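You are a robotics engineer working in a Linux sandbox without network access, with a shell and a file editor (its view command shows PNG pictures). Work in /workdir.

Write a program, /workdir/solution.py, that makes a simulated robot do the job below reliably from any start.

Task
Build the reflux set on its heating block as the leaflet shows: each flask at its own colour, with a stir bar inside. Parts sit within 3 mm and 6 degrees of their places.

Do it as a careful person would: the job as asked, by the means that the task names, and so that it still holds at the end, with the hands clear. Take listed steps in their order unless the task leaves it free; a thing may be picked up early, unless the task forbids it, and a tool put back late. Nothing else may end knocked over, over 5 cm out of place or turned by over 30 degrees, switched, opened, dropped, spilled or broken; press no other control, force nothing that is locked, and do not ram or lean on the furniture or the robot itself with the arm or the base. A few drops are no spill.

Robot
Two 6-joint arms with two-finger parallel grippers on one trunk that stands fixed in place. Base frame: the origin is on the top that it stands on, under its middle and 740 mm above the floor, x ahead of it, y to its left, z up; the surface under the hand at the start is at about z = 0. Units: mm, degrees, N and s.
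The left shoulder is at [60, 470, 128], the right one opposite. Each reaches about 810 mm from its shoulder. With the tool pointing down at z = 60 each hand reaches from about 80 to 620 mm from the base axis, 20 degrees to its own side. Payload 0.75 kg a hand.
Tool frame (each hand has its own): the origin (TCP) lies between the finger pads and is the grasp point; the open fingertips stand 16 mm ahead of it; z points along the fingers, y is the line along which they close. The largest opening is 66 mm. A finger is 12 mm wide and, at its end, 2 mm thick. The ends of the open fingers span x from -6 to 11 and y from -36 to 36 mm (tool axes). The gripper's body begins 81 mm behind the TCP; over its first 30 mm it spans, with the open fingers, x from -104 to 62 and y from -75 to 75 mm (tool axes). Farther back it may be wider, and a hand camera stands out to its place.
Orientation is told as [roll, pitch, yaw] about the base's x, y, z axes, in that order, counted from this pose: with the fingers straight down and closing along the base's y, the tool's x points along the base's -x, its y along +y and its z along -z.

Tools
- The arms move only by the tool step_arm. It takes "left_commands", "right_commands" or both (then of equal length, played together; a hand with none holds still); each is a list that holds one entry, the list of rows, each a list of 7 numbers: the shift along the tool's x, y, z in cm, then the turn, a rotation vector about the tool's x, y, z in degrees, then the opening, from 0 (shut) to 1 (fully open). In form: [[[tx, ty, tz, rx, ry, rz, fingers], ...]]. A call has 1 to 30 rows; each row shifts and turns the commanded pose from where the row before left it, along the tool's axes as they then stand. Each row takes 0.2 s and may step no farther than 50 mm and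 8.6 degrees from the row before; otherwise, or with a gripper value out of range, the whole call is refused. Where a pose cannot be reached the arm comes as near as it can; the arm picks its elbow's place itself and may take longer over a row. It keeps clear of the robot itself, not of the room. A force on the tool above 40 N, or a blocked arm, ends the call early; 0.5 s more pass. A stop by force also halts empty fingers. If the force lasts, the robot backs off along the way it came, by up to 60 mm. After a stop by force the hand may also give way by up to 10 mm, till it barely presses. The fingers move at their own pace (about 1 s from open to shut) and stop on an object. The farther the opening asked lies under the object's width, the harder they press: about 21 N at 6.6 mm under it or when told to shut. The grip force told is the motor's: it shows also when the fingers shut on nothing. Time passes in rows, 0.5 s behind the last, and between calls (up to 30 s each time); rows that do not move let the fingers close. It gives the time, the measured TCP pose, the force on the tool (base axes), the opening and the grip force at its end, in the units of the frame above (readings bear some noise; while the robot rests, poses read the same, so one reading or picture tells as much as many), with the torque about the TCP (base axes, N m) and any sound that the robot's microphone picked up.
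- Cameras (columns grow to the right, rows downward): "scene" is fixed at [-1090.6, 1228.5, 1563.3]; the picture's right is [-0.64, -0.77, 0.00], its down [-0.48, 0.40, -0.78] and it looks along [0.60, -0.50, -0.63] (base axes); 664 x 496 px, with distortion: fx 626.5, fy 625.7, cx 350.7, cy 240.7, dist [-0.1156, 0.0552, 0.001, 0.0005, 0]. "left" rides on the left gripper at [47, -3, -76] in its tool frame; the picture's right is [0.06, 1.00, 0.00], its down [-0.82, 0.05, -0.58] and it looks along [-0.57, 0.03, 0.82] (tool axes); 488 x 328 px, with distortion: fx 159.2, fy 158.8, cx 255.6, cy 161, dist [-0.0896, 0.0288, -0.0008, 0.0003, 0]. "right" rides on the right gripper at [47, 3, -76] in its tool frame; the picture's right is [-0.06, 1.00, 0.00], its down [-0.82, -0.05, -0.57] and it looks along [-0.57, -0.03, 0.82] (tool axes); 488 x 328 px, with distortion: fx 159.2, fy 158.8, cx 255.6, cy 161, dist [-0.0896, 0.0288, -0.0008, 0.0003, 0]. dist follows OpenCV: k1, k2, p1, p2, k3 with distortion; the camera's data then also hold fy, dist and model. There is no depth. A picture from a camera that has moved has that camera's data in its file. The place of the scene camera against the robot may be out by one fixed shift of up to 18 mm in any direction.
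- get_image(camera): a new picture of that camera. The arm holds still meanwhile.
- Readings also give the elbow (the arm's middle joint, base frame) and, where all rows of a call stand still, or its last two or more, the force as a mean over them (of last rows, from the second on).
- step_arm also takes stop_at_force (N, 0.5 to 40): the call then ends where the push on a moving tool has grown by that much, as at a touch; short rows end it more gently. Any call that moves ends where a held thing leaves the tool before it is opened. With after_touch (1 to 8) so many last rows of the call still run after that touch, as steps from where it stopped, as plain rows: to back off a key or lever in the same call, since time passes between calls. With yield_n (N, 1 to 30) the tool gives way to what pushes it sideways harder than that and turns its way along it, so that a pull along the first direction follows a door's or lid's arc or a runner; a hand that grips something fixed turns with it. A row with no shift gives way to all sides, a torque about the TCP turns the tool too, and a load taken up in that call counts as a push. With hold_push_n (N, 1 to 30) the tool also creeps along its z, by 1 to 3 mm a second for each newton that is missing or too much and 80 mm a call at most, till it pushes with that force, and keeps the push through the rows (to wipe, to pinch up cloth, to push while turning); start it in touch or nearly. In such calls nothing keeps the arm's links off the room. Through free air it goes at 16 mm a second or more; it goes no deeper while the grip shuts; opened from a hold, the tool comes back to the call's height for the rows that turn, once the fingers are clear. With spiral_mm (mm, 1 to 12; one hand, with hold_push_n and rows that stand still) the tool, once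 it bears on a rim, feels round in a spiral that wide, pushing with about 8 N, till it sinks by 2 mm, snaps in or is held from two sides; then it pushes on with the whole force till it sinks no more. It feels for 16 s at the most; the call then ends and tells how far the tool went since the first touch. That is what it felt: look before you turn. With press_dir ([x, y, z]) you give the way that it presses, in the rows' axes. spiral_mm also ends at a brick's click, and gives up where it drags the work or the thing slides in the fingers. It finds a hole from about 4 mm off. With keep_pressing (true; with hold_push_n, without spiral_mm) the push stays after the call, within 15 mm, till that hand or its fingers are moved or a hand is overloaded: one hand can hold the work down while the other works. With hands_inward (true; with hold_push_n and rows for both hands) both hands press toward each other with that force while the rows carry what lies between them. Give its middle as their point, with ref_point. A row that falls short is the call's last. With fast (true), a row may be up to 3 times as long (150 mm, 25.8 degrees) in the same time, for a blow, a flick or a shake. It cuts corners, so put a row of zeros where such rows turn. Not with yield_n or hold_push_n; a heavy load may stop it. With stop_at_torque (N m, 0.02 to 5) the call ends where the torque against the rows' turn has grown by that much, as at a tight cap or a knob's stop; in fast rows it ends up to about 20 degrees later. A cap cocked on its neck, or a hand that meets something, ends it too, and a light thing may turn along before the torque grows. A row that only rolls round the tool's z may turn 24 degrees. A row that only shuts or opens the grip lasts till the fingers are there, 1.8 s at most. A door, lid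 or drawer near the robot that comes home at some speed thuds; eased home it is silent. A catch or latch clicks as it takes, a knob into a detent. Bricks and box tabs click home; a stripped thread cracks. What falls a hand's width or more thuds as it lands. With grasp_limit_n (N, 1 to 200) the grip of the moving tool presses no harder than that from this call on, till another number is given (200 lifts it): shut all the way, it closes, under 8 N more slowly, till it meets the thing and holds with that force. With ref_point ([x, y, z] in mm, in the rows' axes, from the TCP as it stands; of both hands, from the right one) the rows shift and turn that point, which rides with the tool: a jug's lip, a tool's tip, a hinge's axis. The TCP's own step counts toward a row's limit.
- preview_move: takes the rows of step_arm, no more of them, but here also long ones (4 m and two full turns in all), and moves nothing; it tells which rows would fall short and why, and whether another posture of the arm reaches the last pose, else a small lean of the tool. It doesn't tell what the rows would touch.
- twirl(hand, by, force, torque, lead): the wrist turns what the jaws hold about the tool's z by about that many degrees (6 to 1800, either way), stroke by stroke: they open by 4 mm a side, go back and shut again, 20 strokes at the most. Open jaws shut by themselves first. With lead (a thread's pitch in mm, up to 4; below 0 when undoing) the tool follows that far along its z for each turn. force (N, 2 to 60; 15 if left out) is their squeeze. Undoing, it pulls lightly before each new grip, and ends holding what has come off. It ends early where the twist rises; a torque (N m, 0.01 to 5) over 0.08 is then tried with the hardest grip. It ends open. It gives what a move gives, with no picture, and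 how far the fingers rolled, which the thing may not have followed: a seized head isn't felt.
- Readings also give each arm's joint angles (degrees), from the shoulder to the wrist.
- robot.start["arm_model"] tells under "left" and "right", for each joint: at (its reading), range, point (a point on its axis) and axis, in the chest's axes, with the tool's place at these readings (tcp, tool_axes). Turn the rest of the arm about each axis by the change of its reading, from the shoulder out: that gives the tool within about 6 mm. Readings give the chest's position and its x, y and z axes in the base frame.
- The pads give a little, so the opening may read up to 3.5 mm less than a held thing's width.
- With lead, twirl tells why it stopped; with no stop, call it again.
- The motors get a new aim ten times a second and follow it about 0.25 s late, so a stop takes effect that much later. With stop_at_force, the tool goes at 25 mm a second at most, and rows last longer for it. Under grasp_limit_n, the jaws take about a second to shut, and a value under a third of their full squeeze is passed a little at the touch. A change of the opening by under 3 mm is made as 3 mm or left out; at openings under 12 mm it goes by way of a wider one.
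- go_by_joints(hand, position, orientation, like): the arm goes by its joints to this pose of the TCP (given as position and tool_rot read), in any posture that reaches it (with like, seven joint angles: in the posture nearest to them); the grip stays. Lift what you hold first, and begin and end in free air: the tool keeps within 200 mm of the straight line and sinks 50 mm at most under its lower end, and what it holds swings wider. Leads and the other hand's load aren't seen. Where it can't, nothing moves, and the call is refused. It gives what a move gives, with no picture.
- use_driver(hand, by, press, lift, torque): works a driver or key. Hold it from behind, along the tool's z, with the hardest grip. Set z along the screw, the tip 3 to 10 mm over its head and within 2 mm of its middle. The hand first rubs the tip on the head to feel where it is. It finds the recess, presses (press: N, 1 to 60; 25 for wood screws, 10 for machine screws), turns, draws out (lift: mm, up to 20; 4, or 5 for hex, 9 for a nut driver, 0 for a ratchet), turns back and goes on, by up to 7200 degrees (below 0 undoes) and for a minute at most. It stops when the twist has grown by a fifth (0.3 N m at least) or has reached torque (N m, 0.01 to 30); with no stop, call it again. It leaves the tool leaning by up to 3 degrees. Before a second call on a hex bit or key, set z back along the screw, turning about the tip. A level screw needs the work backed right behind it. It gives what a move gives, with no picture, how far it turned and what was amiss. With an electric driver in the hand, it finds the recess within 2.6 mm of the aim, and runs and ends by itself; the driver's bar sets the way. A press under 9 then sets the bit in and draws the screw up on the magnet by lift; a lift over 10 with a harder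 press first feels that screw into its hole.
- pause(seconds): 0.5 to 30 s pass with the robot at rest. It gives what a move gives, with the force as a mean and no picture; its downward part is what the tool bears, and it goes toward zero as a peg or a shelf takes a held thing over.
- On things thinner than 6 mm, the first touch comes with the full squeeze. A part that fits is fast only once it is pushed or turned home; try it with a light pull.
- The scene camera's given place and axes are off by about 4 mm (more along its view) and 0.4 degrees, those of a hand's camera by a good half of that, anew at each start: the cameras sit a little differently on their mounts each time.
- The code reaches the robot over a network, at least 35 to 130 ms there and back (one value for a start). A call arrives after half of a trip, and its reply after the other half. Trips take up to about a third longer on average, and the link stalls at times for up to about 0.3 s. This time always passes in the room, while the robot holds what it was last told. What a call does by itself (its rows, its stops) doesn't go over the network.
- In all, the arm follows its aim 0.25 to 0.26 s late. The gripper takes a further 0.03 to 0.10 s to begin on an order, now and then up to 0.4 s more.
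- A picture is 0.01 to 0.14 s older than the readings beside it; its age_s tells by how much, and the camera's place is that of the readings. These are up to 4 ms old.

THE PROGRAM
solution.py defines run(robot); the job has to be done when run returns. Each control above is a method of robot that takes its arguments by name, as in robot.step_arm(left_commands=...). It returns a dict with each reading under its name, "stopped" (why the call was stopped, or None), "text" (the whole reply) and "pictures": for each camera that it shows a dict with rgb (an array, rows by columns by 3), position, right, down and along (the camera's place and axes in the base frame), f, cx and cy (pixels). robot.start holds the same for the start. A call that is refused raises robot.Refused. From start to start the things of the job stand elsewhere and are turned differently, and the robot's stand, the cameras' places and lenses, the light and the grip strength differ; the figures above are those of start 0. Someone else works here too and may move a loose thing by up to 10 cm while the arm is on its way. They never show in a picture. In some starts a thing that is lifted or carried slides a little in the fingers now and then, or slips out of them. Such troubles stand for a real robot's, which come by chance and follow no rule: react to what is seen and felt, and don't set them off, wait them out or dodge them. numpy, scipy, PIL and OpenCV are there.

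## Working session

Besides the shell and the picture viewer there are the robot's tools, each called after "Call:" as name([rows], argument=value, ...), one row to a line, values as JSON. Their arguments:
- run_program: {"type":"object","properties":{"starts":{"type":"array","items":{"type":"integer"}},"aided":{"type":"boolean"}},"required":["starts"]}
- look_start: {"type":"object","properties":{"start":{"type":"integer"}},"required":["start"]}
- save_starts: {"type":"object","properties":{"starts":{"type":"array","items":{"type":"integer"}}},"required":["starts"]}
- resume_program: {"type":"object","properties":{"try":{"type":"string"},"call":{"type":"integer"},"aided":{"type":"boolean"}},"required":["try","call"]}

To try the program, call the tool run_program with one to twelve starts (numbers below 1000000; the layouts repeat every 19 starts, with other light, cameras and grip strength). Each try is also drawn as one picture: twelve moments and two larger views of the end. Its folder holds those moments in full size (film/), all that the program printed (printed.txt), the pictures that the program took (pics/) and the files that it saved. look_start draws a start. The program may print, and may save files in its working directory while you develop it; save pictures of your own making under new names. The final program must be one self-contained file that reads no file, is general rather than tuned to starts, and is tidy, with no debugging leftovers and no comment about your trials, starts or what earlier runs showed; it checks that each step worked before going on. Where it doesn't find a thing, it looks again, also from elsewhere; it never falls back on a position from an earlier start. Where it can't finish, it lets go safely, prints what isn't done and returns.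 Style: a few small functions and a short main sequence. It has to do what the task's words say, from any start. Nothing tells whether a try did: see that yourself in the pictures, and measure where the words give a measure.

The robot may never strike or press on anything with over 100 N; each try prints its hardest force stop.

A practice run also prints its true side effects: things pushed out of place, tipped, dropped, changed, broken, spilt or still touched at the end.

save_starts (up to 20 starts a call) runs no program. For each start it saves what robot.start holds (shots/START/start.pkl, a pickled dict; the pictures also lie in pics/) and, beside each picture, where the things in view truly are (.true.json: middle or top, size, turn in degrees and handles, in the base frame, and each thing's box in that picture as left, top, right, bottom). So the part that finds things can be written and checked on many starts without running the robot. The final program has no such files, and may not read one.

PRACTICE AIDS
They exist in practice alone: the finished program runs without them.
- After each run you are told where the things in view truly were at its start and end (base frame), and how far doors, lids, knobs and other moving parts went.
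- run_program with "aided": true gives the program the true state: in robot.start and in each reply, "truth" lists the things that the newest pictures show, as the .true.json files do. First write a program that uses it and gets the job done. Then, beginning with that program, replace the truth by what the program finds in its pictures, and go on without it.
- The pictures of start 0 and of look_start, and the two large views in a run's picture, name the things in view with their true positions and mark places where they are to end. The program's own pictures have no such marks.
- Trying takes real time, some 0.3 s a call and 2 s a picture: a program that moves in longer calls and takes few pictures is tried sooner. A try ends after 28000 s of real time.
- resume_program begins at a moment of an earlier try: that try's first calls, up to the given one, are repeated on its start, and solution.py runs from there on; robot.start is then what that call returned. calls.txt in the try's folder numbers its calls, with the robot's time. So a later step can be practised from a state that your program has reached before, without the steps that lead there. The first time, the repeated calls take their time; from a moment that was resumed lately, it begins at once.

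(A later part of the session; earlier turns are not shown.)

```bash
cd /workdir && cat src/d_parts.py src/e_plan.py src/f_find.py
```

```text
# ---------------------------------------------------------------- the parts

Stance = namedtuple("Stance", "tilt foot look z sure")
Hold = namedtuple("Hold", "cost width bite tool")


class Kind:
    """A kind of round part, with its z axis up as it stands when built in.

    profile: from the foot round the outside, as (z, radius, look of the stretch that begins there); a stretch
        whose look is "" gives no dependable edge
    bulk: drums (from z, to z, radius) that hold it
    stances: ways it can rest, the steadiest first, as (tilt, height of its foot, look and z of the spot that shows it,
        share of its edges that has to be found for it to count as seen)
    holds: ways to grip it
    """

    def __init__(self, name, profile, bulk, stances, holds):
        self.name, self.bulk, self.stances = name, bulk, [Stance(*stance) for stance in stances]
        self.sure = min(stance.sure for stance in self.stances)
        self.holds = sorted(holds, key=lambda hold: hold.cost)
        self.width = self.holds[0].width
        self.balls = np.array([(0, 0, z, min(r, (high - low) / 2 + 3)) for low, high, r in bulk
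                               for z in np.linspace(low + min(r, (high - low) / 2), high - min(r, (high - low) / 2), 4)])
        self.corners = np.array([row[:2] for row in profile], float)
        self.looks = [row[2] for row in profile[:-1]]
        self.length = self.corners[:, 0].max()
        self.middle = self.length / 2 * Z

    def radius(self, z):
        outside = self.corners[:self.corners[:, 0].argmax() + 1]
        return np.interp(z, outside[:, 0], outside[:, 1], left=0, right=0)

    def edges(self, eye):
        """The outline and the rings that are seen from the eye."""
        rows, runs = [], unit(np.diff(self.corners, axis=0))
        far, bearing = np.hypot(eye[0], eye[1]) + 1e-6, np.arctan2(eye[1], eye[0])
        tints = np.array([TINTS[look] for look in self.looks], float)

        def add(z, r, angle, along, outward, tint):
            out = np.stack([np.cos(angle), np.sin(angle), 0 * angle], -1)
            along = np.cross(Z, out) if along is None else along[0] * Z + along[1] * out
            rows.append(np.array([z[:, None] * Z + r[:, None] * out, along, outward[0] * Z + outward[1] * out, tint + 0 * out]))

        for k, (dz, dr) in enumerate(runs):
            count = int(norm(self.corners[k + 1] - self.corners[k]) / 2.5) + 1
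            z, r = np.linspace(self.corners[k], self.corners[k + 1], 2 * count + 1)[1::2].T
            grazing = (r + dr * (eye[2] - z) / max(dz, 1e-6)) / far
            if self.looks[k] and dz > 0.1 and np.abs(grazing).max() < 0.95:
                for side in (1, -1):
                    add(z, r, bearing + side * np.arccos(grazing), (dz, dr), (-dr, dz), tints[k])
        for k in range(1, len(runs)):
            z, r = self.corners[k]
            angle = bearing + np.linspace(0, 2 * np.pi, int(2 * r) + 4, endpoint=False)
            below, above = (dz * (far * np.cos(angle - bearing) - r) > dr * (eye[2] - z) for dz, dr in runs[k - 1:k + 1])
            marked = below & above & (tints[k - 1] != tints[k]).any()
            for seen, outward, tint in ((below & ~above & bool(self.looks[k - 1]), runs[k - 1], tints[k - 1]),
                                        (above & ~below & bool(self.looks[k]), -runs[k], tints[k]),
                                        (marked, runs[k - 1] + runs[k], tints[k - 1] - tints[k])):
                add(np.full(seen.sum(), z), np.full(seen.sum(), r), angle[seen], None, outward, tint)
        rows = np.concatenate(rows, axis=1)
        sight = rows[0][:, None] + unit(eye - rows[0])[:, None] * np.arange(2, 80, 2)[:, None]
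        return rows[:, ~(norm(sight[..., :2], axis=-1) < self.radius(sight[..., 2]) - 0.3).any(1)]


def holds(z, width, bite, best, extra=0):
    """Grips across a part at a height z, so far ahead of the TCP, with the fingers leaning to its axis by about best."""
    return [Hold(extra + abs(lean - best) / 30 + flip / 120, width, bite,
                 shift(Z, z) @ leaning(0, lean) @ spin(Z, flip) @ pose((-1, 0, -bite)))
            for lean in range(best % 10 + 20, 146, 10) for flip in (0, 180)]


def end_holds(z, width, radius):
    """Grips that close along a part's axis, about a height z and at a radius from the axis."""
    return [Hold(4, width, 13, shift(Z, z) @ leaning(0, 90) @ spin(Z, twist) @ pose((-1, 0, -13 - radius))) for twist in (90, 270)]


def flask(colour):
    return Kind(colour + " flask",
                [(0, 0, ""), (0, 17, ""), (5, 21, ""), (10, 21, ""), (20, 18.3, colour), (35.8, 12.7, "plain"),
                 (45.2, 9.3, "plain"), (66.5, 9.7, ""), (68, 10.6, "bright"), (68, 7.0, "dark"), (50, 6.3, "")],
                [(0, 24, 21), (24, 42, 16), (42, 68, 10)], [(0, 0, colour, 27, 0.45), (100.6, 21.9, colour, 27, 0.45)],
                holds(60, 19, 7, 40))


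FLASKS = {colour: flask(colour) for colour in WELLS}
BAR = Kind("stir bar",
           [(0, 0, "plain"), (0.3, 1.55, "plain"), (1.2, 2.85, "plain"), (2.5, 3.7, "plain"), (4, 4, "plain"),
            (21, 4, "plain"), (22.5, 3.7, "plain"), (23.8, 2.85, "plain"), (24.7, 1.55, "plain"), (25, 0, "")],
           [(0, 25, 4)], [(90, 4, "bright", 12.5, 0.62), (0, 5.5, "socket", 19, 0.42)],
           holds(17, 8, 13, 75) + holds(20, 8, 13, 65, 1.5) + end_holds(12.5, 25, 0))
THERMOMETER = Kind("thermometer",
                   [(0, 0, "plain"), (0, 1.3, "plain"), (25, 1.4, "yellow"), (25.2, 6.8, "yellow"), (49.6, 7, "yellow"),
                    (49.7, 13.6, "yellow"), (61, 14, "yellow"), (61, 12, "plain"), (61, 0, "")],
                   [(0, 25, 2), (25, 50, 7), (50, 61, 14)], [(76, 1.5, "yellow", 46, 0.38), (0, 8.5, "yellow", 50, 0.38)],
                   holds(55.5, 28, 6, 55) + holds(36, 14, 8, 90, 3) + end_holds(55.3, 11.4, 11.5))
CONDENSER = Kind("condenser",
                 [(0, 0, "plain"), (0, 6.3, "plain"), (20, 7.1, ""), (20.2, 10.7, "blue"), (27, 10.7, ""),
                  (28, 14, ""), (93, 14, ""), (98, 9.7, "plain"), (118.5, 9.8, ""), (120, 10.6, "bright"), (120, 7.0, "dark"), (102, 6.3, "")],
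                 [(0, 20, 7.5), (20, 98, 14), (98, 120, 10)], [(90, 14, "blue", 23.5, 0.38), (0, 10, "dark", 120, 0.38)],
                 holds(70, 28, 4, 45) + holds(50, 28, 4, 75, 3))
TUBE = Kind("guard tube",
            [(0, 0, "plain"), (0, 6.3, "plain"), (19, 7.1, ""), (21.7, 9.6, "pink"), (51.6, 9.6, ""),
             (55, 11, ""), (61, 3.7, "plain"), (68, 3.7, "plain"), (68, 0, "")],
            [(0, 19, 7.5), (19, 60, 11), (60, 68, 4)],
            [(90, 11, "pink", 36, 0.34), (0, 0, "pink", 36, 0.3), (45, 4.5, "pink", 36, 0.38)],
            holds(40, 22, 7, 55) + holds(50, 22, 7, 55, 1.5))


class Part:
    def __init__(self, kind, frame, share=1):
        self.kind, self.frame, self.share, self.tries = kind, frame, share, []

    @property
    def middle(self):
        return self.frame[:3, 3] + self.frame[:3, 2] * self.kind.length / 2

    @property
    def stance(self):
        return min(self.kind.stances, key=lambda stance: abs(stance.tilt - tilt_of(self.frame)))

    def solids(self):
        return [drum(self.frame, *size) for size in self.kind.bulk]


def contrast(kind, frame, views, shifts, blur):
    """How well the views show the kind's edges at a pose, for each shift of it; blur is the leeway in mm."""
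    total, count = np.zeros(len(shifts)), np.zeros(len(shifts))
    for view in views:
        points, along, outward, tint = kind.edges(at(inv(frame), view.camera[:3, 3]))[:, ::2]
        points, along, outward = carry(frame, points), along @ frame[:3, :3].T, outward @ frame[:3, :3].T
        sight = points - view.camera[:3, 3]
        across = unit(np.cross(sight, along)) * np.maximum(blur, norm(sight, axis=1, keepdims=True) / 130)
        across *= np.where((across * outward).sum(1, keepdims=True) < 0, -1, 1)
        (inner, clear), (outer, also) = (view.sample(view.project(shifts[:, None] + points + way)) for way in (-across, across))
        fall = (inner - outer) / (inner + outer + 0.4).mean(2, keepdims=True)
        strength = np.where(tint.any(1), (fall * unit(tint)).sum(2) / np.where(is_colour(tint), 0.05, 0.15), norm(fall, axis=2) / 0.4)
        total += (np.tanh(strength) * (clear & also)).sum(1)
        count += (clear & also).sum(1)
    return total / (count + 15)


def likeliest(kind, frames, shifts, views, blur):
    """The poses, each with the best of the shifts, in order of how well the views show the kind there."""
    scores = np.array([contrast(kind, frame, views, shifts, blur) for frame in frames])
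    return [pose(shifts[scores[k].argmax()]) @ frames[k] for k in np.argsort(-scores.max(1))]


def best_fit(kind, frames, views, *arguments):
    return max((fit(kind, frame, views, *arguments) for frame in frames), key=lambda pair: pair[1])


def stance_slack(frame):
    """How far a resting part's pose may be from its stance."""
    tilt = tilt_of(frame)
    return (8, 8, 2, 0.7, 0.7, 0.1) if tilt < 10 else (8, 8, 2, 1, 1, 8) if tilt > 70 else (8, 8, 4, 6, 6, 8)


def lock_on(kind, stance, spot, views, solids, within):
    """The best fitting pose of a part that rests in a stance with its spot near a point, and the share of edges found."""
    step = max(2, within / 4)
    headings = np.arange(0, 1 if stance.tilt == 0 else 180 if kind is BAR else 360, 15)
    frames = shift(Z, stance.foot) @ spin(Z, headings) @ spin(Y, stance.tilt)
    frames = pose((spot - at(frames, stance.z * Z)) * (1, 1, 0)) @ frames
    ranked = likeliest(kind, frames, combinations(*2 * [np.arange(-within, within + 0.1, step)], [0]).T, views[:4], 0.8 * step)
    second = [frame for frame in ranked if frame[:2, 2] @ ranked[0][:2, 2] < -0.3] or frames
    return best_fit(kind, (ranked[0], second[0]), views, stance_slack(frames[0]), solids)


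# ---------------------------------------------------------------- keeping clear of things

def box(frame, low, high):
    """A solid: the way into its own frame, its half sizes and the radius of its upright edges."""
    return inv(frame @ pose(np.add(low, high) / 2)), np.subtract(high, low) / 2, 0


def drum(frame, low, high, radius):
    return inv(frame @ shift(Z, (low + high) / 2)), np.array([0, 0, (high - low) / 2]), radius


def distance(solids, points):
    """How far points are outside the nearest solid, up to 150 mm."""
    flat = np.float32(points).reshape(-1, 3)
    nearest = np.full(len(flat), 150, np.float32)
    for inward, half, radius in solids:
        x, y, z = np.abs(np.float32(inward[:3, :3]) @ flat.T + np.float32(inward[:3, 3:])) - np.float32(half)[:, None]
        around = np.sqrt(x.clip(0) ** 2 + y.clip(0) ** 2) + np.maximum(x, y).clip(None, 0) - radius
        nearest = np.minimum(nearest, np.sqrt(around.clip(0) ** 2 + z.clip(0) ** 2) + np.maximum(around, z).clip(None, 0))
    return nearest.reshape(np.shape(points)[:-1])


def hand_balls(opening):
    """The gripper as balls (x, y, z, radius) in the tool frame."""
    slices = [(14.5, -4.5, 6.5, 1.5), (8, -3.5, 7.5, 2.5), (0, -3, 8, 4), (-10, -4, 10, 6), (-22, -5, 11, 9),
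              (-40, -8, 14, 13), (-62, -10, 14, 15)]
    fingers = [(x, side * (opening / 2 + r), z, r) for z, low, high, r in slices for x in np.linspace(low, high, 3)
               for side in (1, -1)]
    rail = [(x, y, -87, 17) for x in (-10, 10) for y in range(-66, 67, 22)]
    body = [(-6, 0, z, 42) for z in (-125, -160, -200)]
    return np.array(fingers + rail + body + [(-55, 0, -118, 30), (-85, 0, -118, 30), (53, 0, -83, 14), (38, 0, -100, 18)])


ROBOT = [drum(np.eye(4), 0, 55, 62), drum(np.eye(4), 0, 125, 50), drum(pose(100 * Z, -22 * Y), 0, 700, 35),
         *(drum(pose(shoulder(side) * (1, 1, 0)), 0, high, r) for side in (1, -1) for high, r in ((20, 120), (190, 75)))]
APPROACH = 45
FOREARM_BALLS = np.array([(x, 0, 0, 40) for x in range(40, 301, 43)])


def arm_balls(arm, joints, opening=None):
    """Centres and radii of balls that cover the forearm and the hand: as it is, or empty with a given opening."""
    _, fore, tool = arm.links(joints)
    hand = hand_balls(arm.gap if opening is None else opening)
    if arm.load and opening is None:
        balls = arm.load.kind.balls
        hand = np.r_[hand, np.c_[carry(arm.grip, balls[:, :3]), balls[:, 3]]]
    centres = np.concatenate([carry(tool, hand[:, :3]), carry(fore, FOREARM_BALLS[:, :3])], -2)
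    return centres, np.r_[hand[:, 3], FOREARM_BALLS[:, 3]]


def arm_solids(arm, tool):
    """Solids round the fingers, the hand and the forearm at a tool pose."""
    fore = arm.links(arm.solve(tool))[1]
    return [box(tool, (-12, -45, -75), (16, 45, 16)), box(tool, (-115, -85, -240), (68, 85, -70)), drum(fore @ spin(Y, 90), 0, 340, 45)]


def room(arm, joints, solids, opening=None):
    """The gap between the arm and the solids or the table in each posture; fingertips may go down to the table."""
    gaps = np.full(joints.shape[:-1], -99.0)
    valid = ((joints > JOINT_LOW - 3) & (joints < JOINT_HIGH + 3)).all(-1)
    if valid.any():
        centres, radii = arm_balls(arm, joints[valid], opening)
        gaps[valid] = (np.minimum(distance(solids, centres), centres[..., 2] + 10 * (radii < 8)) - radii).min(-1)
    return gaps


def strain(joints):
    """A cost that grows as joints near the ends of their ranges."""
    margin = np.minimum(joints - JOINT_LOW, JOINT_HIGH - joints)
    return ((1 - margin / 15).clip(0) ** 2).sum(-1) + 99 * (margin < 0).any(-1)


def effort(start, goal):
    return norm((goal - start) * (1, 1, 0.8, 0.5, 0.5, 0.35), axis=-1)


def ways_out(arm, joints):
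    """No waypoint, or one that is raised and drawn back from a posture."""
    tool = arm.links(joints)[2]
    inward = unit((shoulder(arm.side) - tool[:3, 3]) * (1, 1, 0))
    outs = arm.solve(np.array([pose(up * Z + pull * inward) @ tool @ shift(Z, -back) for up, pull, back in
                               ((40, 0, 0), (90, 0, 0), (30, 0, 50), (100, 40, 60), (170, 30, 0), (220, 100, 0))]))
    return [[]] + [[out] for out in outs if strain(out) < 50]


def ways_round(arm, goal):
    """No waypoint, or one high above the middle of the way, with the hand turned to any side."""
    place = (arm.tool + arm.links(goal)[2])[:3, 3] / 2
    turns = spin(Z, np.arange(0, 360, 30)) @ pose(turn=turn_of(arm.tool))
    overs = arm.solve(np.concatenate([pose((*place[:2], z)) @ turns for z in (190, 300)]))
    return [[], [parking(arm)]] + [[over] for over in overs if strain(over) < 50]


def travel(arm, goal, solids):
    """Goes to the joint angles by a short way that keeps high and well clear, and keeps a flask upright."""
    def roughness(a, b):
        key = (*a, *b)
        if key not in known:
            way = np.linspace(a, b, int(effort(a, b) / 1.2) + 3)
            away = np.array([effort(start, way), effort(way, goal)])
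            wanted, gaps = np.minimum(25, (ends[:, None] + 1.2 * away).min(0)), room(arm, way, solids)
            low = (np.minimum(85, 4 * away.min(0)) - room(arm, way, [])).clip(0).max()
            tilt = (tilt_of(arm.links(way)[2] @ arm.grip).max() - tilt_of(arm.tool @ arm.grip)).clip(0) if spills else 0
            barred = (gaps < np.minimum(wanted, 10) - 4).any() or tilt > 28
            known[key] = 1e4 * barred + 6 * (wanted - gaps).clip(0).max() + low + 2 * tilt
        return known[key]

    start, known, best = arm.joints, {}, (1e4, None)
    ends, spills = room(arm, np.array([start, goal]), solids), bool(arm.load) and arm.load.kind in FLASKS.values()
    paths = [np.array([start, *first, *between, *last, goal])
             for first, between, last in product(ways_out(arm, start), ways_round(arm, goal), ways_out(arm, goal))]
    for cost, path in sorted(((effort(p[:-1], p[1:]).sum() + 10 * len(p), p) for p in paths), key=lambda pair: pair[0]):
        for a, b in zip(path, path[1:]):
            cost += roughness(a, b) if cost < best[0] else 0
        best = min(best, (cost, path), key=lambda pair: pair[0])
    if best[1] is None:
        raise Failed(f"the {arm.name} arm has no clear way")
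    for corner in best[1][1:]:
        arm.follow([corner])


def back_off(arm, solids):
    """Draws the hand back or up, whichever leaves more room, unless it is in free air."""
    if room(arm, arm.joints[None], solids)[0] < 15:
        ways = np.array([-APPROACH * arm.tool[:3, 2], 25 * Z - 30 * arm.tool[:3, 2], APPROACH * Z])
        tools = pose(np.multiply.outer(np.linspace(0.15, 1, 7), ways)) @ arm.tool
        crowding = (15 - room(arm, arm.solve(tools), solids)).clip(0) ** 2
        arm.slide(tools[-1, (crowding.sum(0) * (1, 1.3, 1.3)).argmin()], 12)


def parking(arm):
    return arm.solve(pose((280, 470 * arm.side, 260)) @ leaning(0, 20))


def combinations(*axes):
    return np.array(list(product(*axes)), float).T


def viewpoint(arm, point, solids, earlier=(), ranges=(50, 85, 130), leans=(0, 18, 36), along=np.zeros(3)):
    """Joint angles for a near, clear look at a point: along a given line, or unlike the earlier views."""
    heading, lean, away = combinations(range(0, 360, 15), leans, ranges)
    tools = pose(point) @ leaning(heading, lean) @ pose(np.outer(away + 76, (0.2, 0, -1)) + (-47, 0, 76))
    joints, eyes = arm.solve(tools), at(tools, (47, 0, -76))
    sights = unit(eyes - point)
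    cost = effort(arm.joints, joints) / 60 + strain(joints) + (away - ranges[0]) / 70 - 8 * np.abs(sights @ along)
    cost += 2 * (distance(solids, point + sights[:, None] * np.arange(35, 130, 10)[:, None]).min(1) < 4)
    for view in earlier:
        apart = np.degrees(np.arccos((sights @ unit(view.camera[:3, 3] - point)).clip(-1, 1)))
        cost += 4 * (1 - apart / 45).clip(0) ** 2
    gaps = room(arm, joints, solids)
    cost += (25 - gaps).clip(0) / 10 + 99 * (gaps < 14)
    if cost.min() > 50:
        raise Failed(f"the {arm.name} hand cannot look there")
    return joints[cost.argmin()]


# ---------------------------------------------------------------- searching the table

CELL = 2.5
TABLE = (-75, -490), (630, 605)


def cells_of(low, high, z):
    x, y = np.meshgrid(np.arange(low[0], high[0], CELL), np.arange(low[1], high[1], CELL), indexing="ij")
    return np.stack([x, y, np.full_like(x, z)], -1)


def mosaic(views, cells, look):
    """A map of how strongly the views show a look at a grid of points; near and steep views count most."""
    total, weight = np.zeros(cells.shape[:2]), np.full(cells.shape[:2], 0.03)
    for view in views:
        eye = view.camera[:3, 3]
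        near = np.ix_(np.abs(cells[:, 0, 0] - eye[0]) < 330, np.abs(cells[0, :, 1] - eye[1]) < 330)
        if cells[near].size:
            colour, clear = view.sample(view.project(cells[near]))
            away = norm(eye - cells[near], axis=-1)
            share = clear * (eye[2] - cells[near][..., 2]).clip(0) / away * (100 / (away + 150)) ** 2
            total[near] += share * showing(colour, look)
            weight[near] += share
    return np.float32(total / weight)


def find_plate(name, views, height, half, holes, yaws, solids):
    """The pose of a bright rectangle with dark holes (y, radius) that lies level at a height, clear of the solids."""
    cells = cells_of(*TABLE, height)
    level, free = mosaic(views, cells, "bright"), distance(solids, cells - Z) > 10
    reach = CELL * (int(max(half) / CELL) + 8)
    around, best = cells_of((-reach, -reach), (reach + 1, reach + 1), 0), (0.1, None)
    for yaw in yaws:
        points = around @ spin(Z, yaw)[:3, :3]
        outside = (np.abs(points[..., :2]) - half).max(-1)
        dark = np.any([norm(points - y * Y, axis=-1) < r for y, r in holes], axis=0)
        bright, rim = (outside < 0) & ~dark, (outside > 0) & (outside < 10)
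        scores = [cv2.filter2D(level, -1, bright / bright.sum() - other / other.sum()) for other in (rim, dark) if other.any()]
        score = np.min(scores, axis=0) * 0.5 + np.mean(scores, axis=0) * 0.5
        score = (score * free).ravel()
        if score.max() > best[0]:
            best = (score.max(), pose(cells.reshape(-1, 3)[score.argmax()] * (1, 1, 0), yaw * Z))
    if best[1] is None:
        raise Failed(f"the {name} was not found")
    return best[1]


def stand(frame, length, height):
    return [box(frame, (-28, -length / 2, 0), (28, length / 2, 4)), box(frame, (-21, -length / 2, 0), (21, length / 2, height))]


def find_fixtures(views, block):
    """Solids for the block, the leaflet and the stands, the stir bar stand's holes, and the condensers in their stand."""
    solids = ROBOT + [box(block, *corners) for corners in BLOCK_BULK]
    leaflet = find_plate("leaflet", views, 9, (9, 210), [], range(-30, 31), solids + [box(block, (-700, -900, 0), (70, 900, 50))])
    solids.append(box(leaflet @ pose((-7, 0, 4), 29 * Y), (0, -214, -20), (150, 214, 300)))
    tubes = find_plate("guard tube stand", views, 34, (21, 94), [(-66, 7), (-22, 7), (22, 7)], range(0, 360, 2), solids)
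    solids += stand(tubes, 188, 34)
    bars = find_plate("stir bar stand", views, 14, (20, 66), [(-40, 5), (0, 5), (40, 5)], range(0, 180, 2), solids)
    solids += stand(bars, 132, 14)
    racked = search(CONDENSER, 3, views, solids, [], CONDENSER.stances[1:])
    if len(racked) < 2:
        raise Failed("the condenser stand was not found")
    one, other = max(product(*2 * [[part.middle * (1, 1, 0) for part in racked]]), key=lambda pair: norm(pair[0] - pair[1]))
    x, y, _ = one - other
    solids += stand(pose((one + other) / 2, np.degrees(np.arctan2(-x, y)) * Z), 287 - min(np.hypot(x, y), 110), 30)
    return solids, carry(bars, np.array([(0, y, 14) for y in (-40, 0, 40)])), racked


def best_views(views, point, solids, count=6):
    """The nearest views that show a point freely."""
    def cost(view):
        clear = view.sample(view.project(point + 12 * np.array([[X, -X, Y, -Y, Z, -Z]])))[1].mean()
        far = norm(view.camera[:3, 3] - point) + 600 * (1 - clear)
        return far if far > 500 else far + 500 * view.hidden(point[None], solids, 12)[0]
    costs = [cost(view) for view in views]
    return [views[k] for k in np.argsort(costs)[:count] if costs[k] < 500]


def spots(views, cells, look, size, solids):
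    """(strength, point) for patches of about a size that show a look more than most of their surroundings."""
    level = cv2.GaussianBlur(mosaic(views, cells, look), (0, 0), size / 4 / CELL)
    ring = at(spin(Z, np.arange(0, 360, 30)), (size * 0.7 + 10) / CELL * X)[:, :2]
    score = level - np.sort([np.roll(level, np.int32(np.rint(step)), (0, 1)) for step in ring], axis=0)[-4]
    peaks = (score == maximum_filter(score, 9)) & (score > 0.02) & (distance(solids, cells) > 2)
    return list(zip(score[peaks], cells[peaks]))


def is_plugged(views, socket):
    level = mosaic(views, cells_of(socket - 10, socket + 11, socket[2]), "bright")
    return np.median(level) - level[3:6, 3:6].mean() < 0.42


def is_buried(part, solids):
    balls = part.kind.balls
    return (distance(solids, carry(part.frame, balls[:, :3])) < balls[:, 3] / 4 - 1).any()


def search(kind, count, views, solids, sockets, stances=None):
    """Up to count parts of a kind that the views show on the table, clear of the solids, the surest first."""
    leads, found = [], []
    for stance in stances or kind.stances:
        if stance.look == "socket":
            seen = [(0, socket) for socket in sockets if is_plugged(views, socket)]
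        else:
            cells = cells_of(*TABLE, stance.foot + stance.z * np.cos(np.radians(stance.tilt)))
            seen = spots(views, cells, stance.look, 10 if stance.look == "dark" else kind.width, solids)
        seen = sorted(seen, key=lambda pair: -pair[0])[:count + (11 if stance.tilt == 0 else 5)]
        leads += [(rank, stance, spot) for rank, (_, spot) in enumerate(seen)]
    for rank, stance, spot in sorted(leads, key=lambda lead: lead[0]):
        if rank >= count and sum(part.share > 1.2 * part.stance.sure for part in found) >= count:
            break
        near = best_views(views, spot, solids)
        if len(near) > 1:
            part = Part(kind, *lock_on(kind, stance, spot, near, solids, 4 + kind.radius(stance.z)))
            rivals = [other for other in found if distance(other.solids(), part.middle) < 2]
            if part.share > max([stance.sure] + [other.share for other in rivals]) and not (stance.tilt and is_buried(part, solids)):
                found = [other for other in found if other not in rivals] + [part]
    return sorted(found, key=lambda part: part.stance.sure - part.share)[:count]
```

```bash
cd /workdir && cat src/g_job.py src/h_hands.py src/i_moves.py src/j_main.py
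```

```text
# ---------------------------------------------------------------- what is known of the table

UNSEEN = ROBOT + [box(np.eye(4), (-150, -600, 0), (700, 600, 140)), box(np.eye(4), (480, -600, 0), (700, 600, 280))]
PATCHES = (300, 70), (450, 70), (450, 250), (430, 430), (280, 450), (300, 260), (160, 330), (10, 270), (30, 140), (160, 130)
COUNTS = {**dict.fromkeys(FLASKS.values(), 1), THERMOMETER: 1, CONDENSER: 3, TUBE: 3, BAR: 3}


class Bench:
    """The arms, the fixed things, and the parts: loose, built in, or lost near a last known pose."""

    def __init__(self, robot):
        self.arms = [Arm(robot, "left", 1), Arm(robot, "right", -1)]
        self.block, self.fixtures, self.sockets, self.surveys = None, UNSEEN, [], 0
        self.loose, self.built, self.lost = [], [], []

    def other(self, arm):
        return self.arms[arm is self.arms[0]]

    def missing(self, kind):
        return COUNTS[kind] - sum(part.kind is kind for part in self.loose + self.built)

    def lose(self, part):
        self.loose = [other for other in self.loose if other is not part]
        self.lost.append(part)

    def things(self, without=None):
        return self.fixtures + [solid for part in self.loose + self.built if part is not without for solid in part.solids()]

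    def solids(self, arm):
        """All that an arm has to keep clear of, with the ground on which a lost part may stand."""
        other = self.other(arm)
        unseen = [drum(pose(part.middle * (1, 1, 0)), 0, 70, 120) for part in self.lost]
        load = Part(other.load.kind, other.tool @ other.grip).solids() if other.load else []
        return self.things() + unseen + arm_solids(other, other.tool) + load

    def park(self, arm):
        if effort(arm.joints, parking(arm)) > 5:
            travel(arm, parking(arm), self.solids(arm))

    def go(self, arm, joints):
        self.park(self.other(arm))
        travel(arm, joints, self.solids(arm))

    def peer(self, arm, point, count=1, earlier=(), **options):
        """Views of a point, from directions unlike one another and unlike those of the earlier views."""
        self.park(self.other(arm))
        views = []
        for _ in range(count):
            self.go(arm, viewpoint(arm, point, self.solids(arm), [*earlier, *views], **options))
            views.append(arm.look())
        return views


def sight_block(bench, arm):
    """Views of the block from many sides, with its pose in each."""
    views = []
    for x, y in product((270, 170, 370), (50, -70, 170)):
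        views += bench.peer(arm, np.array([x, y, BLOCK_TOP]), ranges=(160, 200), leans=(0, 15))
        frame = find_block(views[-1])
        if frame is not None:
            break
    else:
        raise Failed("the block was not found")
    sightings = [(views[-1], frame)]
    for k in range(16):
        point = at(frame, (0, (-40, 30)[k % 2], BLOCK_TOP))
        views += bench.peer(arm, point, earlier=views, ranges=(120, 150, 190), leans=(-20, 0, 20, 35, 50))
        seen = find_block(views[-1])
        if seen is not None:
            sightings.append((views[-1], seen))
        if len(sightings) == 9:
            return sightings
    raise Failed(f"the {arm.name} camera does not see the block well")


def survey(bench, arm):
    """Views of the arm's half of the table and of where parts were lost on it; each survey stands a little elsewhere."""
    aside, views = at(spin(Z, 70 * bench.surveys), 25 * X) * (bench.surveys > 1), []
    bench.surveys += 1
    lost = [(part.middle * (1, 1, 0), 4) for part in bench.lost if part.middle[1] * arm.side > -100]
    for point, count in lost + [((x, y * arm.side, 0), 2) for x, y in PATCHES]:
        with suppress(Failed):
            views += bench.peer(arm, aside + point + 20 * Z, count, ranges=(170, 210, 250), leans=(0, 15, 30))
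    return views


def take_stock(bench, views):
    """Forgets the loose parts that the views do not show in their places, and finds those that are missing."""
    for part in list(bench.loose):
        others = bench.things(without=part)
        near = best_views(views, part.middle, others)
        if len(near) > 2 and fit(part.kind, part.frame, near, stance_slack(part.frame), others)[1] < part.kind.sure / 2:
            print("  gone", part.kind.name, part.middle)  #D
            bench.loose.remove(part)
    known = len(bench.loose)  #D
    for kind in filter(bench.missing, COUNTS):
        bench.loose += search(kind, bench.missing(kind), views, bench.things(), bench.sockets)
    for part in bench.loose[known:]: print("  loose", part.kind.name, part.middle, "%.0f %.2f" % (tilt_of(part.frame), part.share))  #D


def restock(bench):
    """Searches the table, twice if need be, for parts that are missing."""
    for _ in range(2):
        if any(map(bench.missing, COUNTS)):
            take_stock(bench, [view for arm in bench.arms for view in survey(bench, arm)])
    bench.lost = []


def explore(bench):
    """Calibrates the arms on the block and finds everything else on the table."""
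    sightings, views = [], []
    for arm in bench.arms:
        sightings += sight_block(bench, arm)
        views += survey(bench, arm)
    bench.block = calibrate(bench.arms, sightings)
    views += [view for view, _ in sightings]
    for view in views:
        view.correct()
    try:
        bench.fixtures, bench.sockets, bench.loose = find_fixtures(views, bench.block)
    except Failed:
        views += [view for arm in bench.arms for view in survey(bench, arm)]
        bench.fixtures, bench.sockets, bench.loose = find_fixtures(views, bench.block)
    take_stock(bench, views)
    restock(bench)


# ---------------------------------------------------------------- choosing a grasp

HEADINGS = np.arange(0, 360, 10)
DETOUR, NEVER = 20, 99  # the costs of having to set a part aside and take it anew, and of what cannot be done
Grasp = namedtuple("Grasp", "cost hold opening tool frame", defaults=[None] * 4)


def awkwardness(arm, tools, moves, solids, opening):
    """A cost for each tool pose, from how tight it is there and after each (rise, step back)."""
    joints = arm.solve(np.array([shift(Z, rise) @ tools @ shift(Z, -back) for rise, back in moves]))
    costs = strain(joints).max(0)
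    gaps = room(arm, joints[:, costs < NEVER], solids, opening).min(0)
    costs[costs < NEVER] += ((12 - gaps).clip(0) / 4) ** 2 + NEVER * (gaps < 1)
    return costs


def placings(arm, grip, width, frame, solids):
    """Tool poses that bring a part, held so, to a pose, and their costs."""
    tools = frame @ spin(Z, HEADINGS) @ inv(grip)
    return tools, awkwardness(arm, tools, ((0, 0), (0, 20), (0, APPROACH), (20, 0), (45, 0)), solids, width + 14)


def takings(part, hold):
    """Tool poses that take a hold of a part, the part's pose for each, and costs for slant and for a shallow bite."""
    tilt, (x, y, _) = tilt_of(part.frame), part.frame[:3, 2]
    frames = pose(part.frame[:3, 3]) @ spin(Z, np.degrees(np.arctan2(y, x))) @ spin(Y, tilt)
    frames = frames @ spin(Z, HEADINGS if tilt < 60 else np.arange(-36, 37, 12))
    if part.kind is BAR and tilt > 60:
        frames = np.concatenate([frames, frames @ pose(BAR.length * Z, 180 * Y)])
    tools = frames @ hold.tool
    tips = carry(tools, np.array([(x, y * (hold.width / 2 + 4), 16) for x in (-5, 8) for y in (1, -1)]))
    back = (1.2 - tips[..., 2].min(1)).clip(0) / (-tools[:, 2, 2]).clip(0.1)
    costs = (hold.bite + back - 13).clip(0) ** 2 / 5 + NEVER * (hold.bite + back > 17.5) + 10 * np.abs(tools[:, 2, 1])
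    hand = hand_balls(hold.width)
    pinched = (distance(part.solids(), carry(tools, hand[:, :3])) - hand[:, 3]).min(1) < -1.5
    return tools @ shift(Z, -back), frames, costs + NEVER * pinched


def best_grasp(bench, arm, part, seat):
    """The best way to take a part, if possible so that it can be brought straight to its seat."""
    best, others = Grasp(NEVER), bench.things(without=part)
    for hold in part.kind.holds:
        tools, frames, costs = takings(part, hold)
        joints = arm.solve(tools)
        costs += hold.cost + effort(arm.joints, joints) / 200
        hopeful = costs + strain(joints) < best.cost
        if not hopeful.any():
            continue
        tools, frames, costs, joints = tools[hopeful], frames[hopeful], costs[hopeful], joints[hopeful]
        places, placing = placings(arm, inv(hold.tool), hold.width, seat.frame, others)
        costs += (placing + effort(joints[:, None], arm.solve(places)) / 150).min(1).clip(0, DETOUR)
        for spare, extra in ((26, 0), (14, 0.5), (8, 2)):
            moves = (0, 0), (0, 20), (0, APPROACH), (15, 0), (35, 0)
            total = costs + extra + awkwardness(arm, tools, moves, others, hold.width + spare)
            k = total.argmin()
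            if total[k] < best.cost:
                best = Grasp(total[k], hold, hold.width + spare, tools[k], frames[k])
    return best


# ---------------------------------------------------------------- picking

def measure(bench, part, views):
    """Finds a loose part anew in close views, near the place where it was."""
    kind, stance, others = part.kind, part.stance, bench.things(without=part)
    frame, share = fit(kind, part.frame, views, stance_slack(part.frame), others)
    print(f"   measure {share:.2f} moved {Part(kind, frame).middle - part.middle}")  #D
    if share < 1.3 * stance.sure:
        again = lock_on(kind, stance, at(part.frame, stance.z * Z), views, others, 16)
        frame, share = max((frame, share), again, key=lambda pair: pair[1])
        print(f"   again {share:.2f} moved {Part(kind, frame).middle - part.middle}")  #D
    if share < stance.sure:
        bench.lose(part)
        raise Failed(f"the {kind.name} is no longer where it was")
    part.frame = frame


def reach_for(bench, arm, part, seat):
    """Looks at a part closely and brings the open fingers round it. Gives the grasp."""
    kind, others = part.kind, bench.things(without=part)
    arm.opening = OPEN
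    sight = {"leans": (35, 50), "ranges": (80, 110, 150)} if tilt_of(part.frame) < 30 else {"leans": (-15, 5, 25)}
    views = bench.peer(arm, part.middle, 2, **sight)
    measure(bench, part, views)
    grasp = best_grasp(bench, arm, part, seat)
    if grasp.cost >= NEVER:
        raise Failed(f"the {kind.name} cannot be gripped")
    print(f"   grasp {grasp.cost:.1f} w {grasp.hold.width}/{grasp.opening} lean {180 - tilt_of(grasp.hold.tool):.0f} {grasp.tool[:3, 2]} view {len(LOG['views'])}")  #D
    arm.fingers(grasp.opening)
    bench.go(arm, arm.solve(grasp.tool @ shift(Z, -APPROACH)))
    arm.slide(grasp.tool @ shift(Z, -24))
    last, slack = arm.look(), stance_slack(grasp.frame)
    print(f"   last {fit(kind, grasp.frame, [last], slack, others)[1]:.2f}", end="")  #D
    if fit(kind, grasp.frame, [last], slack, others)[1] < kind.sure / 2:
        raise Failed(f"the {kind.name} is not in front of the fingers")
    part.frame = fit(kind, grasp.frame, views + [last], slack, others)[0]
    tool = part.frame @ inv(grasp.frame) @ grasp.tool
    arm.close_in(tool, grasp.hold.bite * Z, tool[:3, 2], (14, 6, 0))
    if (inv(tool) @ arm.tool)[2, 3] < -0.7:
        arm.close_in(tool, grasp.hold.bite * Z, tool[:3, 2], (-0.3,))
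    return grasp._replace(tool=tool)


def is_holding(arm):
    return -5 < arm.gap - arm.hold.width < 3


def check_hold(arm):
    if not is_holding(arm):
        raise Failed(f"the {arm.load.kind.name} has left the fingers")


def measure_grip(arm, views):
    """Finds how the load sits in the fingers, from views placed in the tool's frame. One view tells little of its depth."""
    kind, pads = arm.load.kind, shift(Z, arm.hold.bite)
    fingers = [box(shift(Y, side * (arm.gap / 2 + 6)), (-6, -6, -60), (11, 6, 16)) for side in (1, -1)]
    loose, tight = (3, 0.5, 3, 0.3, 5, 0.3), (0.15, 0.3, 0.15, 0.2, 3, 0.2)
    grip, share = fit(kind, arm.grip, views, loose if len(views) > 1 else tight, fingers, pads)
    print(f"   grip{len(views)} {share:.2f} {grip[:3, 3] - arm.grip[:3, 3]} {turn_of(grip @ inv(arm.grip))[1]:.1f}", end="")  #D
    if share < 0.6:
        frames = pads @ spin(Y, np.arange(-24, 25, 6)) @ inv(pads) @ arm.grip
        axis = arm.grip[:3, 2]
        shifts = combinations(np.arange(-kind.length // 3, 11, 2), range(-8, 9, 2)).T @ [axis, np.cross(axis, Y)]
        slid = best_fit(kind, likeliest(kind, frames, shifts, views, 1.6)[:3], views, loose, fingers, pads)
        print(f" slid {slid[1]:.2f} {slid[0][:3, 3] - arm.grip[:3, 3]} {turn_of(slid[0] @ inv(arm.grip))[1]:.1f}", end="")  #D
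        if slid[1] > max(0.45, share + 0.3 / len(views)):
            grip = slid[0]
            print(" TAKEN", end="")  #D
    print()  #D
    arm.grip = grip


def pick(bench, arm, part, seat):
    grasp = reach_for(bench, arm, part, seat)
    arm.hold, error = grasp.hold, inv(arm.tool) @ grasp.tool
    arm.fingers(0)
    print(f" err {error[:3, 3]} {turn_of(error)} gap {arm.gap}")  #D
    if not is_holding(arm):
        arm.fingers(grasp.opening)
        raise Failed(f"the fingers did not get hold of the {part.kind.name}")
    bench.loose.remove(part)
    arm.load, arm.grip = part, pose(error[:3, 3] * (1, 0, 1), turn_of(error) * Y) @ inv(grasp.tool) @ part.frame
    arm.slide(shift(Z, 35) @ arm.tool, 10)
    check_hold(arm)
    if part.kind is not BAR:
        measure_grip(arm, [arm.look().from_hand()])


# ---------------------------------------------------------------- placing

HOVER = 30


class Seat:
    """A place in the set: what belongs there, the part that bears it, its foot's point in that part, and its depth."""

    def __init__(self, kind, host, point, depth):
        self.kind, self.host, self.point, self.depth = kind, host, point, depth

    @property
    def frame(self):
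        return pose(at(self.host.frame, self.point))


def upright_at(arm, point):
    """The tool pose that stands the load's foot on a point, with the hand on the side where it is now."""
    return pose(point, turn_of(arm.tool @ arm.grip) * Z) @ inv(arm.grip)


def hover(bench, arm, seat):
    """Brings the load over its seat, looking at that from both sides on the way. Gives the views."""
    tools, costs = placings(arm, arm.grip, arm.hold.width, seat.frame, bench.things())
    joints = arm.solve(shift(Z, seat.depth + HOVER) @ tools)
    costs += effort(arm.joints, joints) / 150
    if costs.min() >= NEVER:
        raise Failed(f"the {seat.kind.name} cannot be brought to its place")
    best = costs.argmin()
    free = (room(arm, joints, bench.things()) > 8) & (strain(joints) < 2) & (effort(joints, joints[best]) < 45)
    sides = [[k % len(free) for k in range(best + 4 * side, best, -side) if free[k % len(free)]] for side in (1, -1)]
    print(f"   place {costs.min():.1f} {tools[best][:3, 2]} {joints[best].round()} view {len(LOG['views'])}")  #D
    views = []
    for k in sorted((side[0] for side in sides if side), key=lambda k: effort(arm.joints, joints[k])) + [best]:
        bench.go(arm, joints[k])
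        views.append(arm.look())
    return views


def side_view(bench, arm, seat):
    """The other hand's view of the load and its seat, along the line on which the fingers close; none if it cannot get there."""
    helper, seated = bench.other(arm), upright_at(arm, at(seat.frame, 0 * Z))
    solids = bench.solids(helper) + arm_solids(arm, seated) + arm_solids(arm, seated @ shift(Z, -APPROACH))
    try:
        joints = viewpoint(helper, at(seat.frame, (seat.depth + 15) * Z), solids, leans=(35, 50, 65), along=arm.tool[:3, 1])
        travel(helper, joints, solids)
    except Failed:
        print("   no side view")  #D
        return []
    return [helper.look()]


def take_aim(bench, arm, seat, views):
    """Measures the seat in the hand's own views, and the load against the seat with both cameras. Gives the seat's point."""
    host, sides = seat.host, side_view(bench, arm, seat)
    views.append(arm.look())
    check_hold(arm)
    others = bench.things(without=host)[len(bench.fixtures):] + Part(seat.kind, arm.tool @ arm.grip).solids()
    frame, share = fit(host.kind, host.frame, views, (1.5, 1.5, 0.5, 0.2, 0.2, 0.2), others)
    print(f"   host {share:.2f} moved {at(frame, seat.point) - at(host.frame, seat.point)}", end="")  #D
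    for k, side in enumerate(sides):
        seen, share = fit(host.kind, frame, [side], (2, 2, 2, 0.1, 0.1, 0.1), others)
        print(f" side {share:.2f} off {at(seen, seat.point) - at(frame, seat.point)} from {inv(arm.tool)[:3, :3] @ (side.camera[:3, 3] - at(frame, seat.point))}", end="")  #D
        sides[k] = side.moved(inv(arm.tool) @ frame @ inv(seen))
    print()  #D
    measure_grip(arm, [views[-1].from_hand(), *sides])
    return at(frame, seat.point)


def insert(bench, arm, seat):
    """Lowers the load into its seat; where it stays on the rim, lifts it, looks again and tries a little to one side."""
    kind, views, planned = seat.kind, hover(bench, arm, seat), arm.grip
    for forward, sideways in ((0, 0), (0, 0), (1.3, 0), (-1.3, 0), (0, 1.2), (0, -1.2), (2.6, 0), (-2.6, 0)):
        target = take_aim(bench, arm, seat, views)
        if norm((arm.grip - planned) @ (0, 0, 60, 1)) + norm((arm.grip - planned)[:3, 3]) > 14:
            views, planned = hover(bench, arm, seat), arm.grip
            continue
        ahead = unit(np.cross(arm.tool[:3, 1], Z))
        tool = upright_at(arm, target + forward * ahead + sideways * np.cross(Z, ahead))
        arm.slide(shift(Z, seat.depth + 14) @ tool)
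        arm.close_in(shift(Z, seat.depth) @ tool, arm.grip[:3, 3], -Z, (10, 6.5, 3.5))
        height = (arm.tool - tool)[2, 3]
        arm.lower(height + (0 if kind is BAR else 8), 8 if kind in FLASKS.values() else 5)
        print(f"   left {(arm.tool - tool) @ arm.grip[:, 3]}")  #D
        arm.look()  #D
        if (arm.tool - tool)[2, 3] < max(seat.depth / 3, 2):
            return
        arm.slide(shift(Z, seat.depth + 22) @ tool)
    raise Failed(f"the {kind.name} does not go into its place")


def let_go(bench, arm):
    """Opens the fingers and draws them clear. Gives the part, with the pose in which it was left."""
    part, arm.load = arm.load, None
    part.frame = arm.tool @ arm.grip
    arm.fingers(arm.hold.width + 14)
    back_off(arm, bench.solids(arm) + part.solids())
    return part


def free_spot(bench, arm, seat):
    """A tool pose that lays the load on a free spot of the table from which it is easily taken for its seat."""
    kind, best, things = arm.load.kind, (3 * NEVER, None), bench.things()
    spots = combinations(range(100, 481, 30), range(-400, 431, 30), [15]).T
    spots = spots[np.argsort(norm(spots - at(arm.tool, 0 * Z), axis=1) / 12 - distance(things, spots).clip(0, 110))]
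    tilt, foot = kind.stances[0][:2]
    for tried, (spot, heading) in enumerate(product(spots[:24:3], range(0, 360, 45))):
        frame = pose(spot * (1, 1, 0)) @ spin(Z, heading) @ pose((-kind.length / 2 * np.sin(np.radians(tilt)), 0, foot), tilt * Y)
        tools, costs = placings(arm, arm.grip, arm.hold.width, frame, things)
        costs += 10 * np.abs(tools[:, 2, 1]) + effort(arm.joints, arm.solve(tools)) / 150
        if costs.min() < min(NEVER, best[0]):
            onward = min(best_grasp(bench, other, Part(kind, frame), seat).cost for other in bench.arms)
            best = min(best, (costs.min() + onward, tools[costs.argmin()]), key=lambda pair: pair[0])
        if best[0] < 6 + tried / 3:
            break
    if best[1] is None:
        raise Failed(f"there is no free spot for the {kind.name}")
    return best[1]


def set_aside(bench, arm, seat):
    tool = free_spot(bench, arm, seat)
    print(f"   aside {Part(seat.kind, tool @ arm.grip).middle} {tool[:3, 2]}")  #D
    bench.go(arm, arm.solve(shift(Z, 40) @ tool))
    arm.slide(shift(Z, 10) @ tool)
    arm.lower(16, 3)
    bench.loose.append(let_go(bench, arm))


# ---------------------------------------------------------------- checking

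def shows_bar(bench, arm, flask):
    """Whether a stir bar shows as a dark spot on a flask's floor, seen down the neck from above or a little aslant."""
    rings = carry(spin(Z, np.arange(0, 360, 15)), np.array([(8.8, 0, 68), *((r, 0, 48) for r in (0, 1.5, 3, 4.2))]))
    for aside in ((0, 0), (17, 0), (0, 17), (-17, 0), (0, -17)):
        view, = bench.peer(arm, at(flask.frame, (*aside, 68)), leans=(-11.3,), ranges=(50, 75))
        frame, share = fit(flask.kind, flask.frame, [view], (2, 2, 0.3, 0.1, 0.1, 0.1))
        level = view.sample(view.project(carry(frame, rings)))[0].mean(2)
        print(f"   shade {level[:, 1:].min() / np.median(level[:, 0]):.2f} share {share:.2f}")  #D
        if share > flask.kind.sure and level[:, 1:].min() < 0.4 * np.median(level[:, 0]):
            return True
    return False


def inspect(bench, arm, seat, part):
    """Checks from three sides that a part sits in its seat; if not, it counts as loose or as lost."""
    kind, others = part.kind, bench.things()
    arm.opening = OPEN
    if kind is BAR:
        if not shows_bar(bench, arm, seat.host):
            bench.lose(part)
            raise Failed("the stir bar is not seen in the flask")
        part.frame = seat.host.frame
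        return
    left, part.frame = part.frame, seat.frame
    bench.loose.append(part)
    views = [arm.look()]
    views += bench.peer(arm, at(seat.frame, (kind.length - 25) * Z), 2, views, leans=(20, 35, 50))
    frame, share = best_fit(kind, (seat.frame, left), views, (3, 3, 3, 3, 3, 0.1), others)
    error = (frame - seat.frame)[:3, 3]
    print(f"   inspect {share:.2f} foot {error} tilt {tilt_of(frame):.1f}")  #D
    if share < kind.sure or frame[2, 3] - seat.frame[2, 3] > seat.depth + 5:
        part.frame = left
        bench.lose(part)
        raise Failed(f"the {kind.name} is not seen in its place")
    part.frame = frame
    if abs(error[2]) > 3 or norm(error) > 6 or tilt_of(frame) > 6:
        raise Failed(f"the {kind.name} does not sit right")
    bench.loose.remove(part)


# ---------------------------------------------------------------- the job

def free_hands(bench, seat):
    """Leaves both hands empty and in free air."""
    for arm in bench.arms:
        if arm.load and not is_holding(arm):
            bench.lose(let_go(bench, arm))
        back_off(arm, bench.things())
    for arm in bench.arms:
        if arm.load:
            set_aside(bench, arm, seat)


def choose(bench, seat):
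    """The arm and the part that are handiest for a seat; what has been tried counts against a pair."""
    def cost(choice):
        arm, part = choice
        far = norm(part.middle - shoulder(arm.side))
        return best_grasp(bench, arm, part, seat).cost + 8 * part.tries.count(arm) + far / 1000

    if bench.lost or not any(part.kind is seat.kind for part in bench.loose):
        restock(bench)
    choices = [(arm, part) for arm in bench.arms for part in bench.loose if part.kind is seat.kind]
    if not choices:
        raise Failed(f"no {seat.kind.name} was found")
    arm, part = min(choices, key=cost)
    part.tries.append(arm)
    print(f"{arm.robot.t:.0f} {part.kind.name} {arm.name} {part.middle} view {len(LOG['views'])} call {arm.robot.n}")  #D
    return arm, part


def bring(bench, seat):
    """Takes a part of the seat's kind and puts it in, or lays it down better. Gives it once it is in."""
    arm, part = choose(bench, seat)
    pick(bench, arm, part, seat)
    part.tries.clear()
    if placings(arm, arm.grip, arm.hold.width, seat.frame, bench.things())[1].min() > DETOUR:
        return set_aside(bench, arm, seat)
    try:
        insert(bench, arm, seat)
    except Failed:
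        arm.fingers(0)
        if is_holding(arm) or norm(at(arm.tool, arm.grip[:3, 3]) - at(seat.frame, 0 * Z)) > 100:
            raise
    inspect(bench, arm, seat, let_go(bench, arm))
    bench.built.append(part)
    return part


def install(bench, seat):
    for _ in range(9):
        try:
            part = bring(bench, seat)
            if part:
                return part
        except Failed as trouble:
            print(f"Trying again, since {trouble}.")
            free_hands(bench, seat)
    raise Failed(f"a {seat.kind.name} could not be built in")


def build(bench):
    block = Part(BLOCK, bench.block)
    flasks = [install(bench, Seat(FLASKS[colour], block, (0, y, WELL_FLOOR), 16)) for colour, y in WELLS.items()]
    for host in flasks:
        install(bench, Seat(BAR, host, 65 * Z, 3))
    install(bench, Seat(THERMOMETER, block, (0, PROBE_HOLE, 37), 25))
    condensers = [install(bench, Seat(CONDENSER, host, 48 * Z, 20)) for host in flasks]
    for host in condensers:
        install(bench, Seat(TUBE, host, 101 * Z, 19))


def run(robot):
    bench = Bench(robot)
    LOG["bench"] = bench  #D
    try:
        explore(bench)
        build(bench)
        print("The reflux set is built.")
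    except Failed as trouble:
        print(f"Stopped, since {trouble}.")
    for arm in bench.arms:
        bench.park(arm)
```

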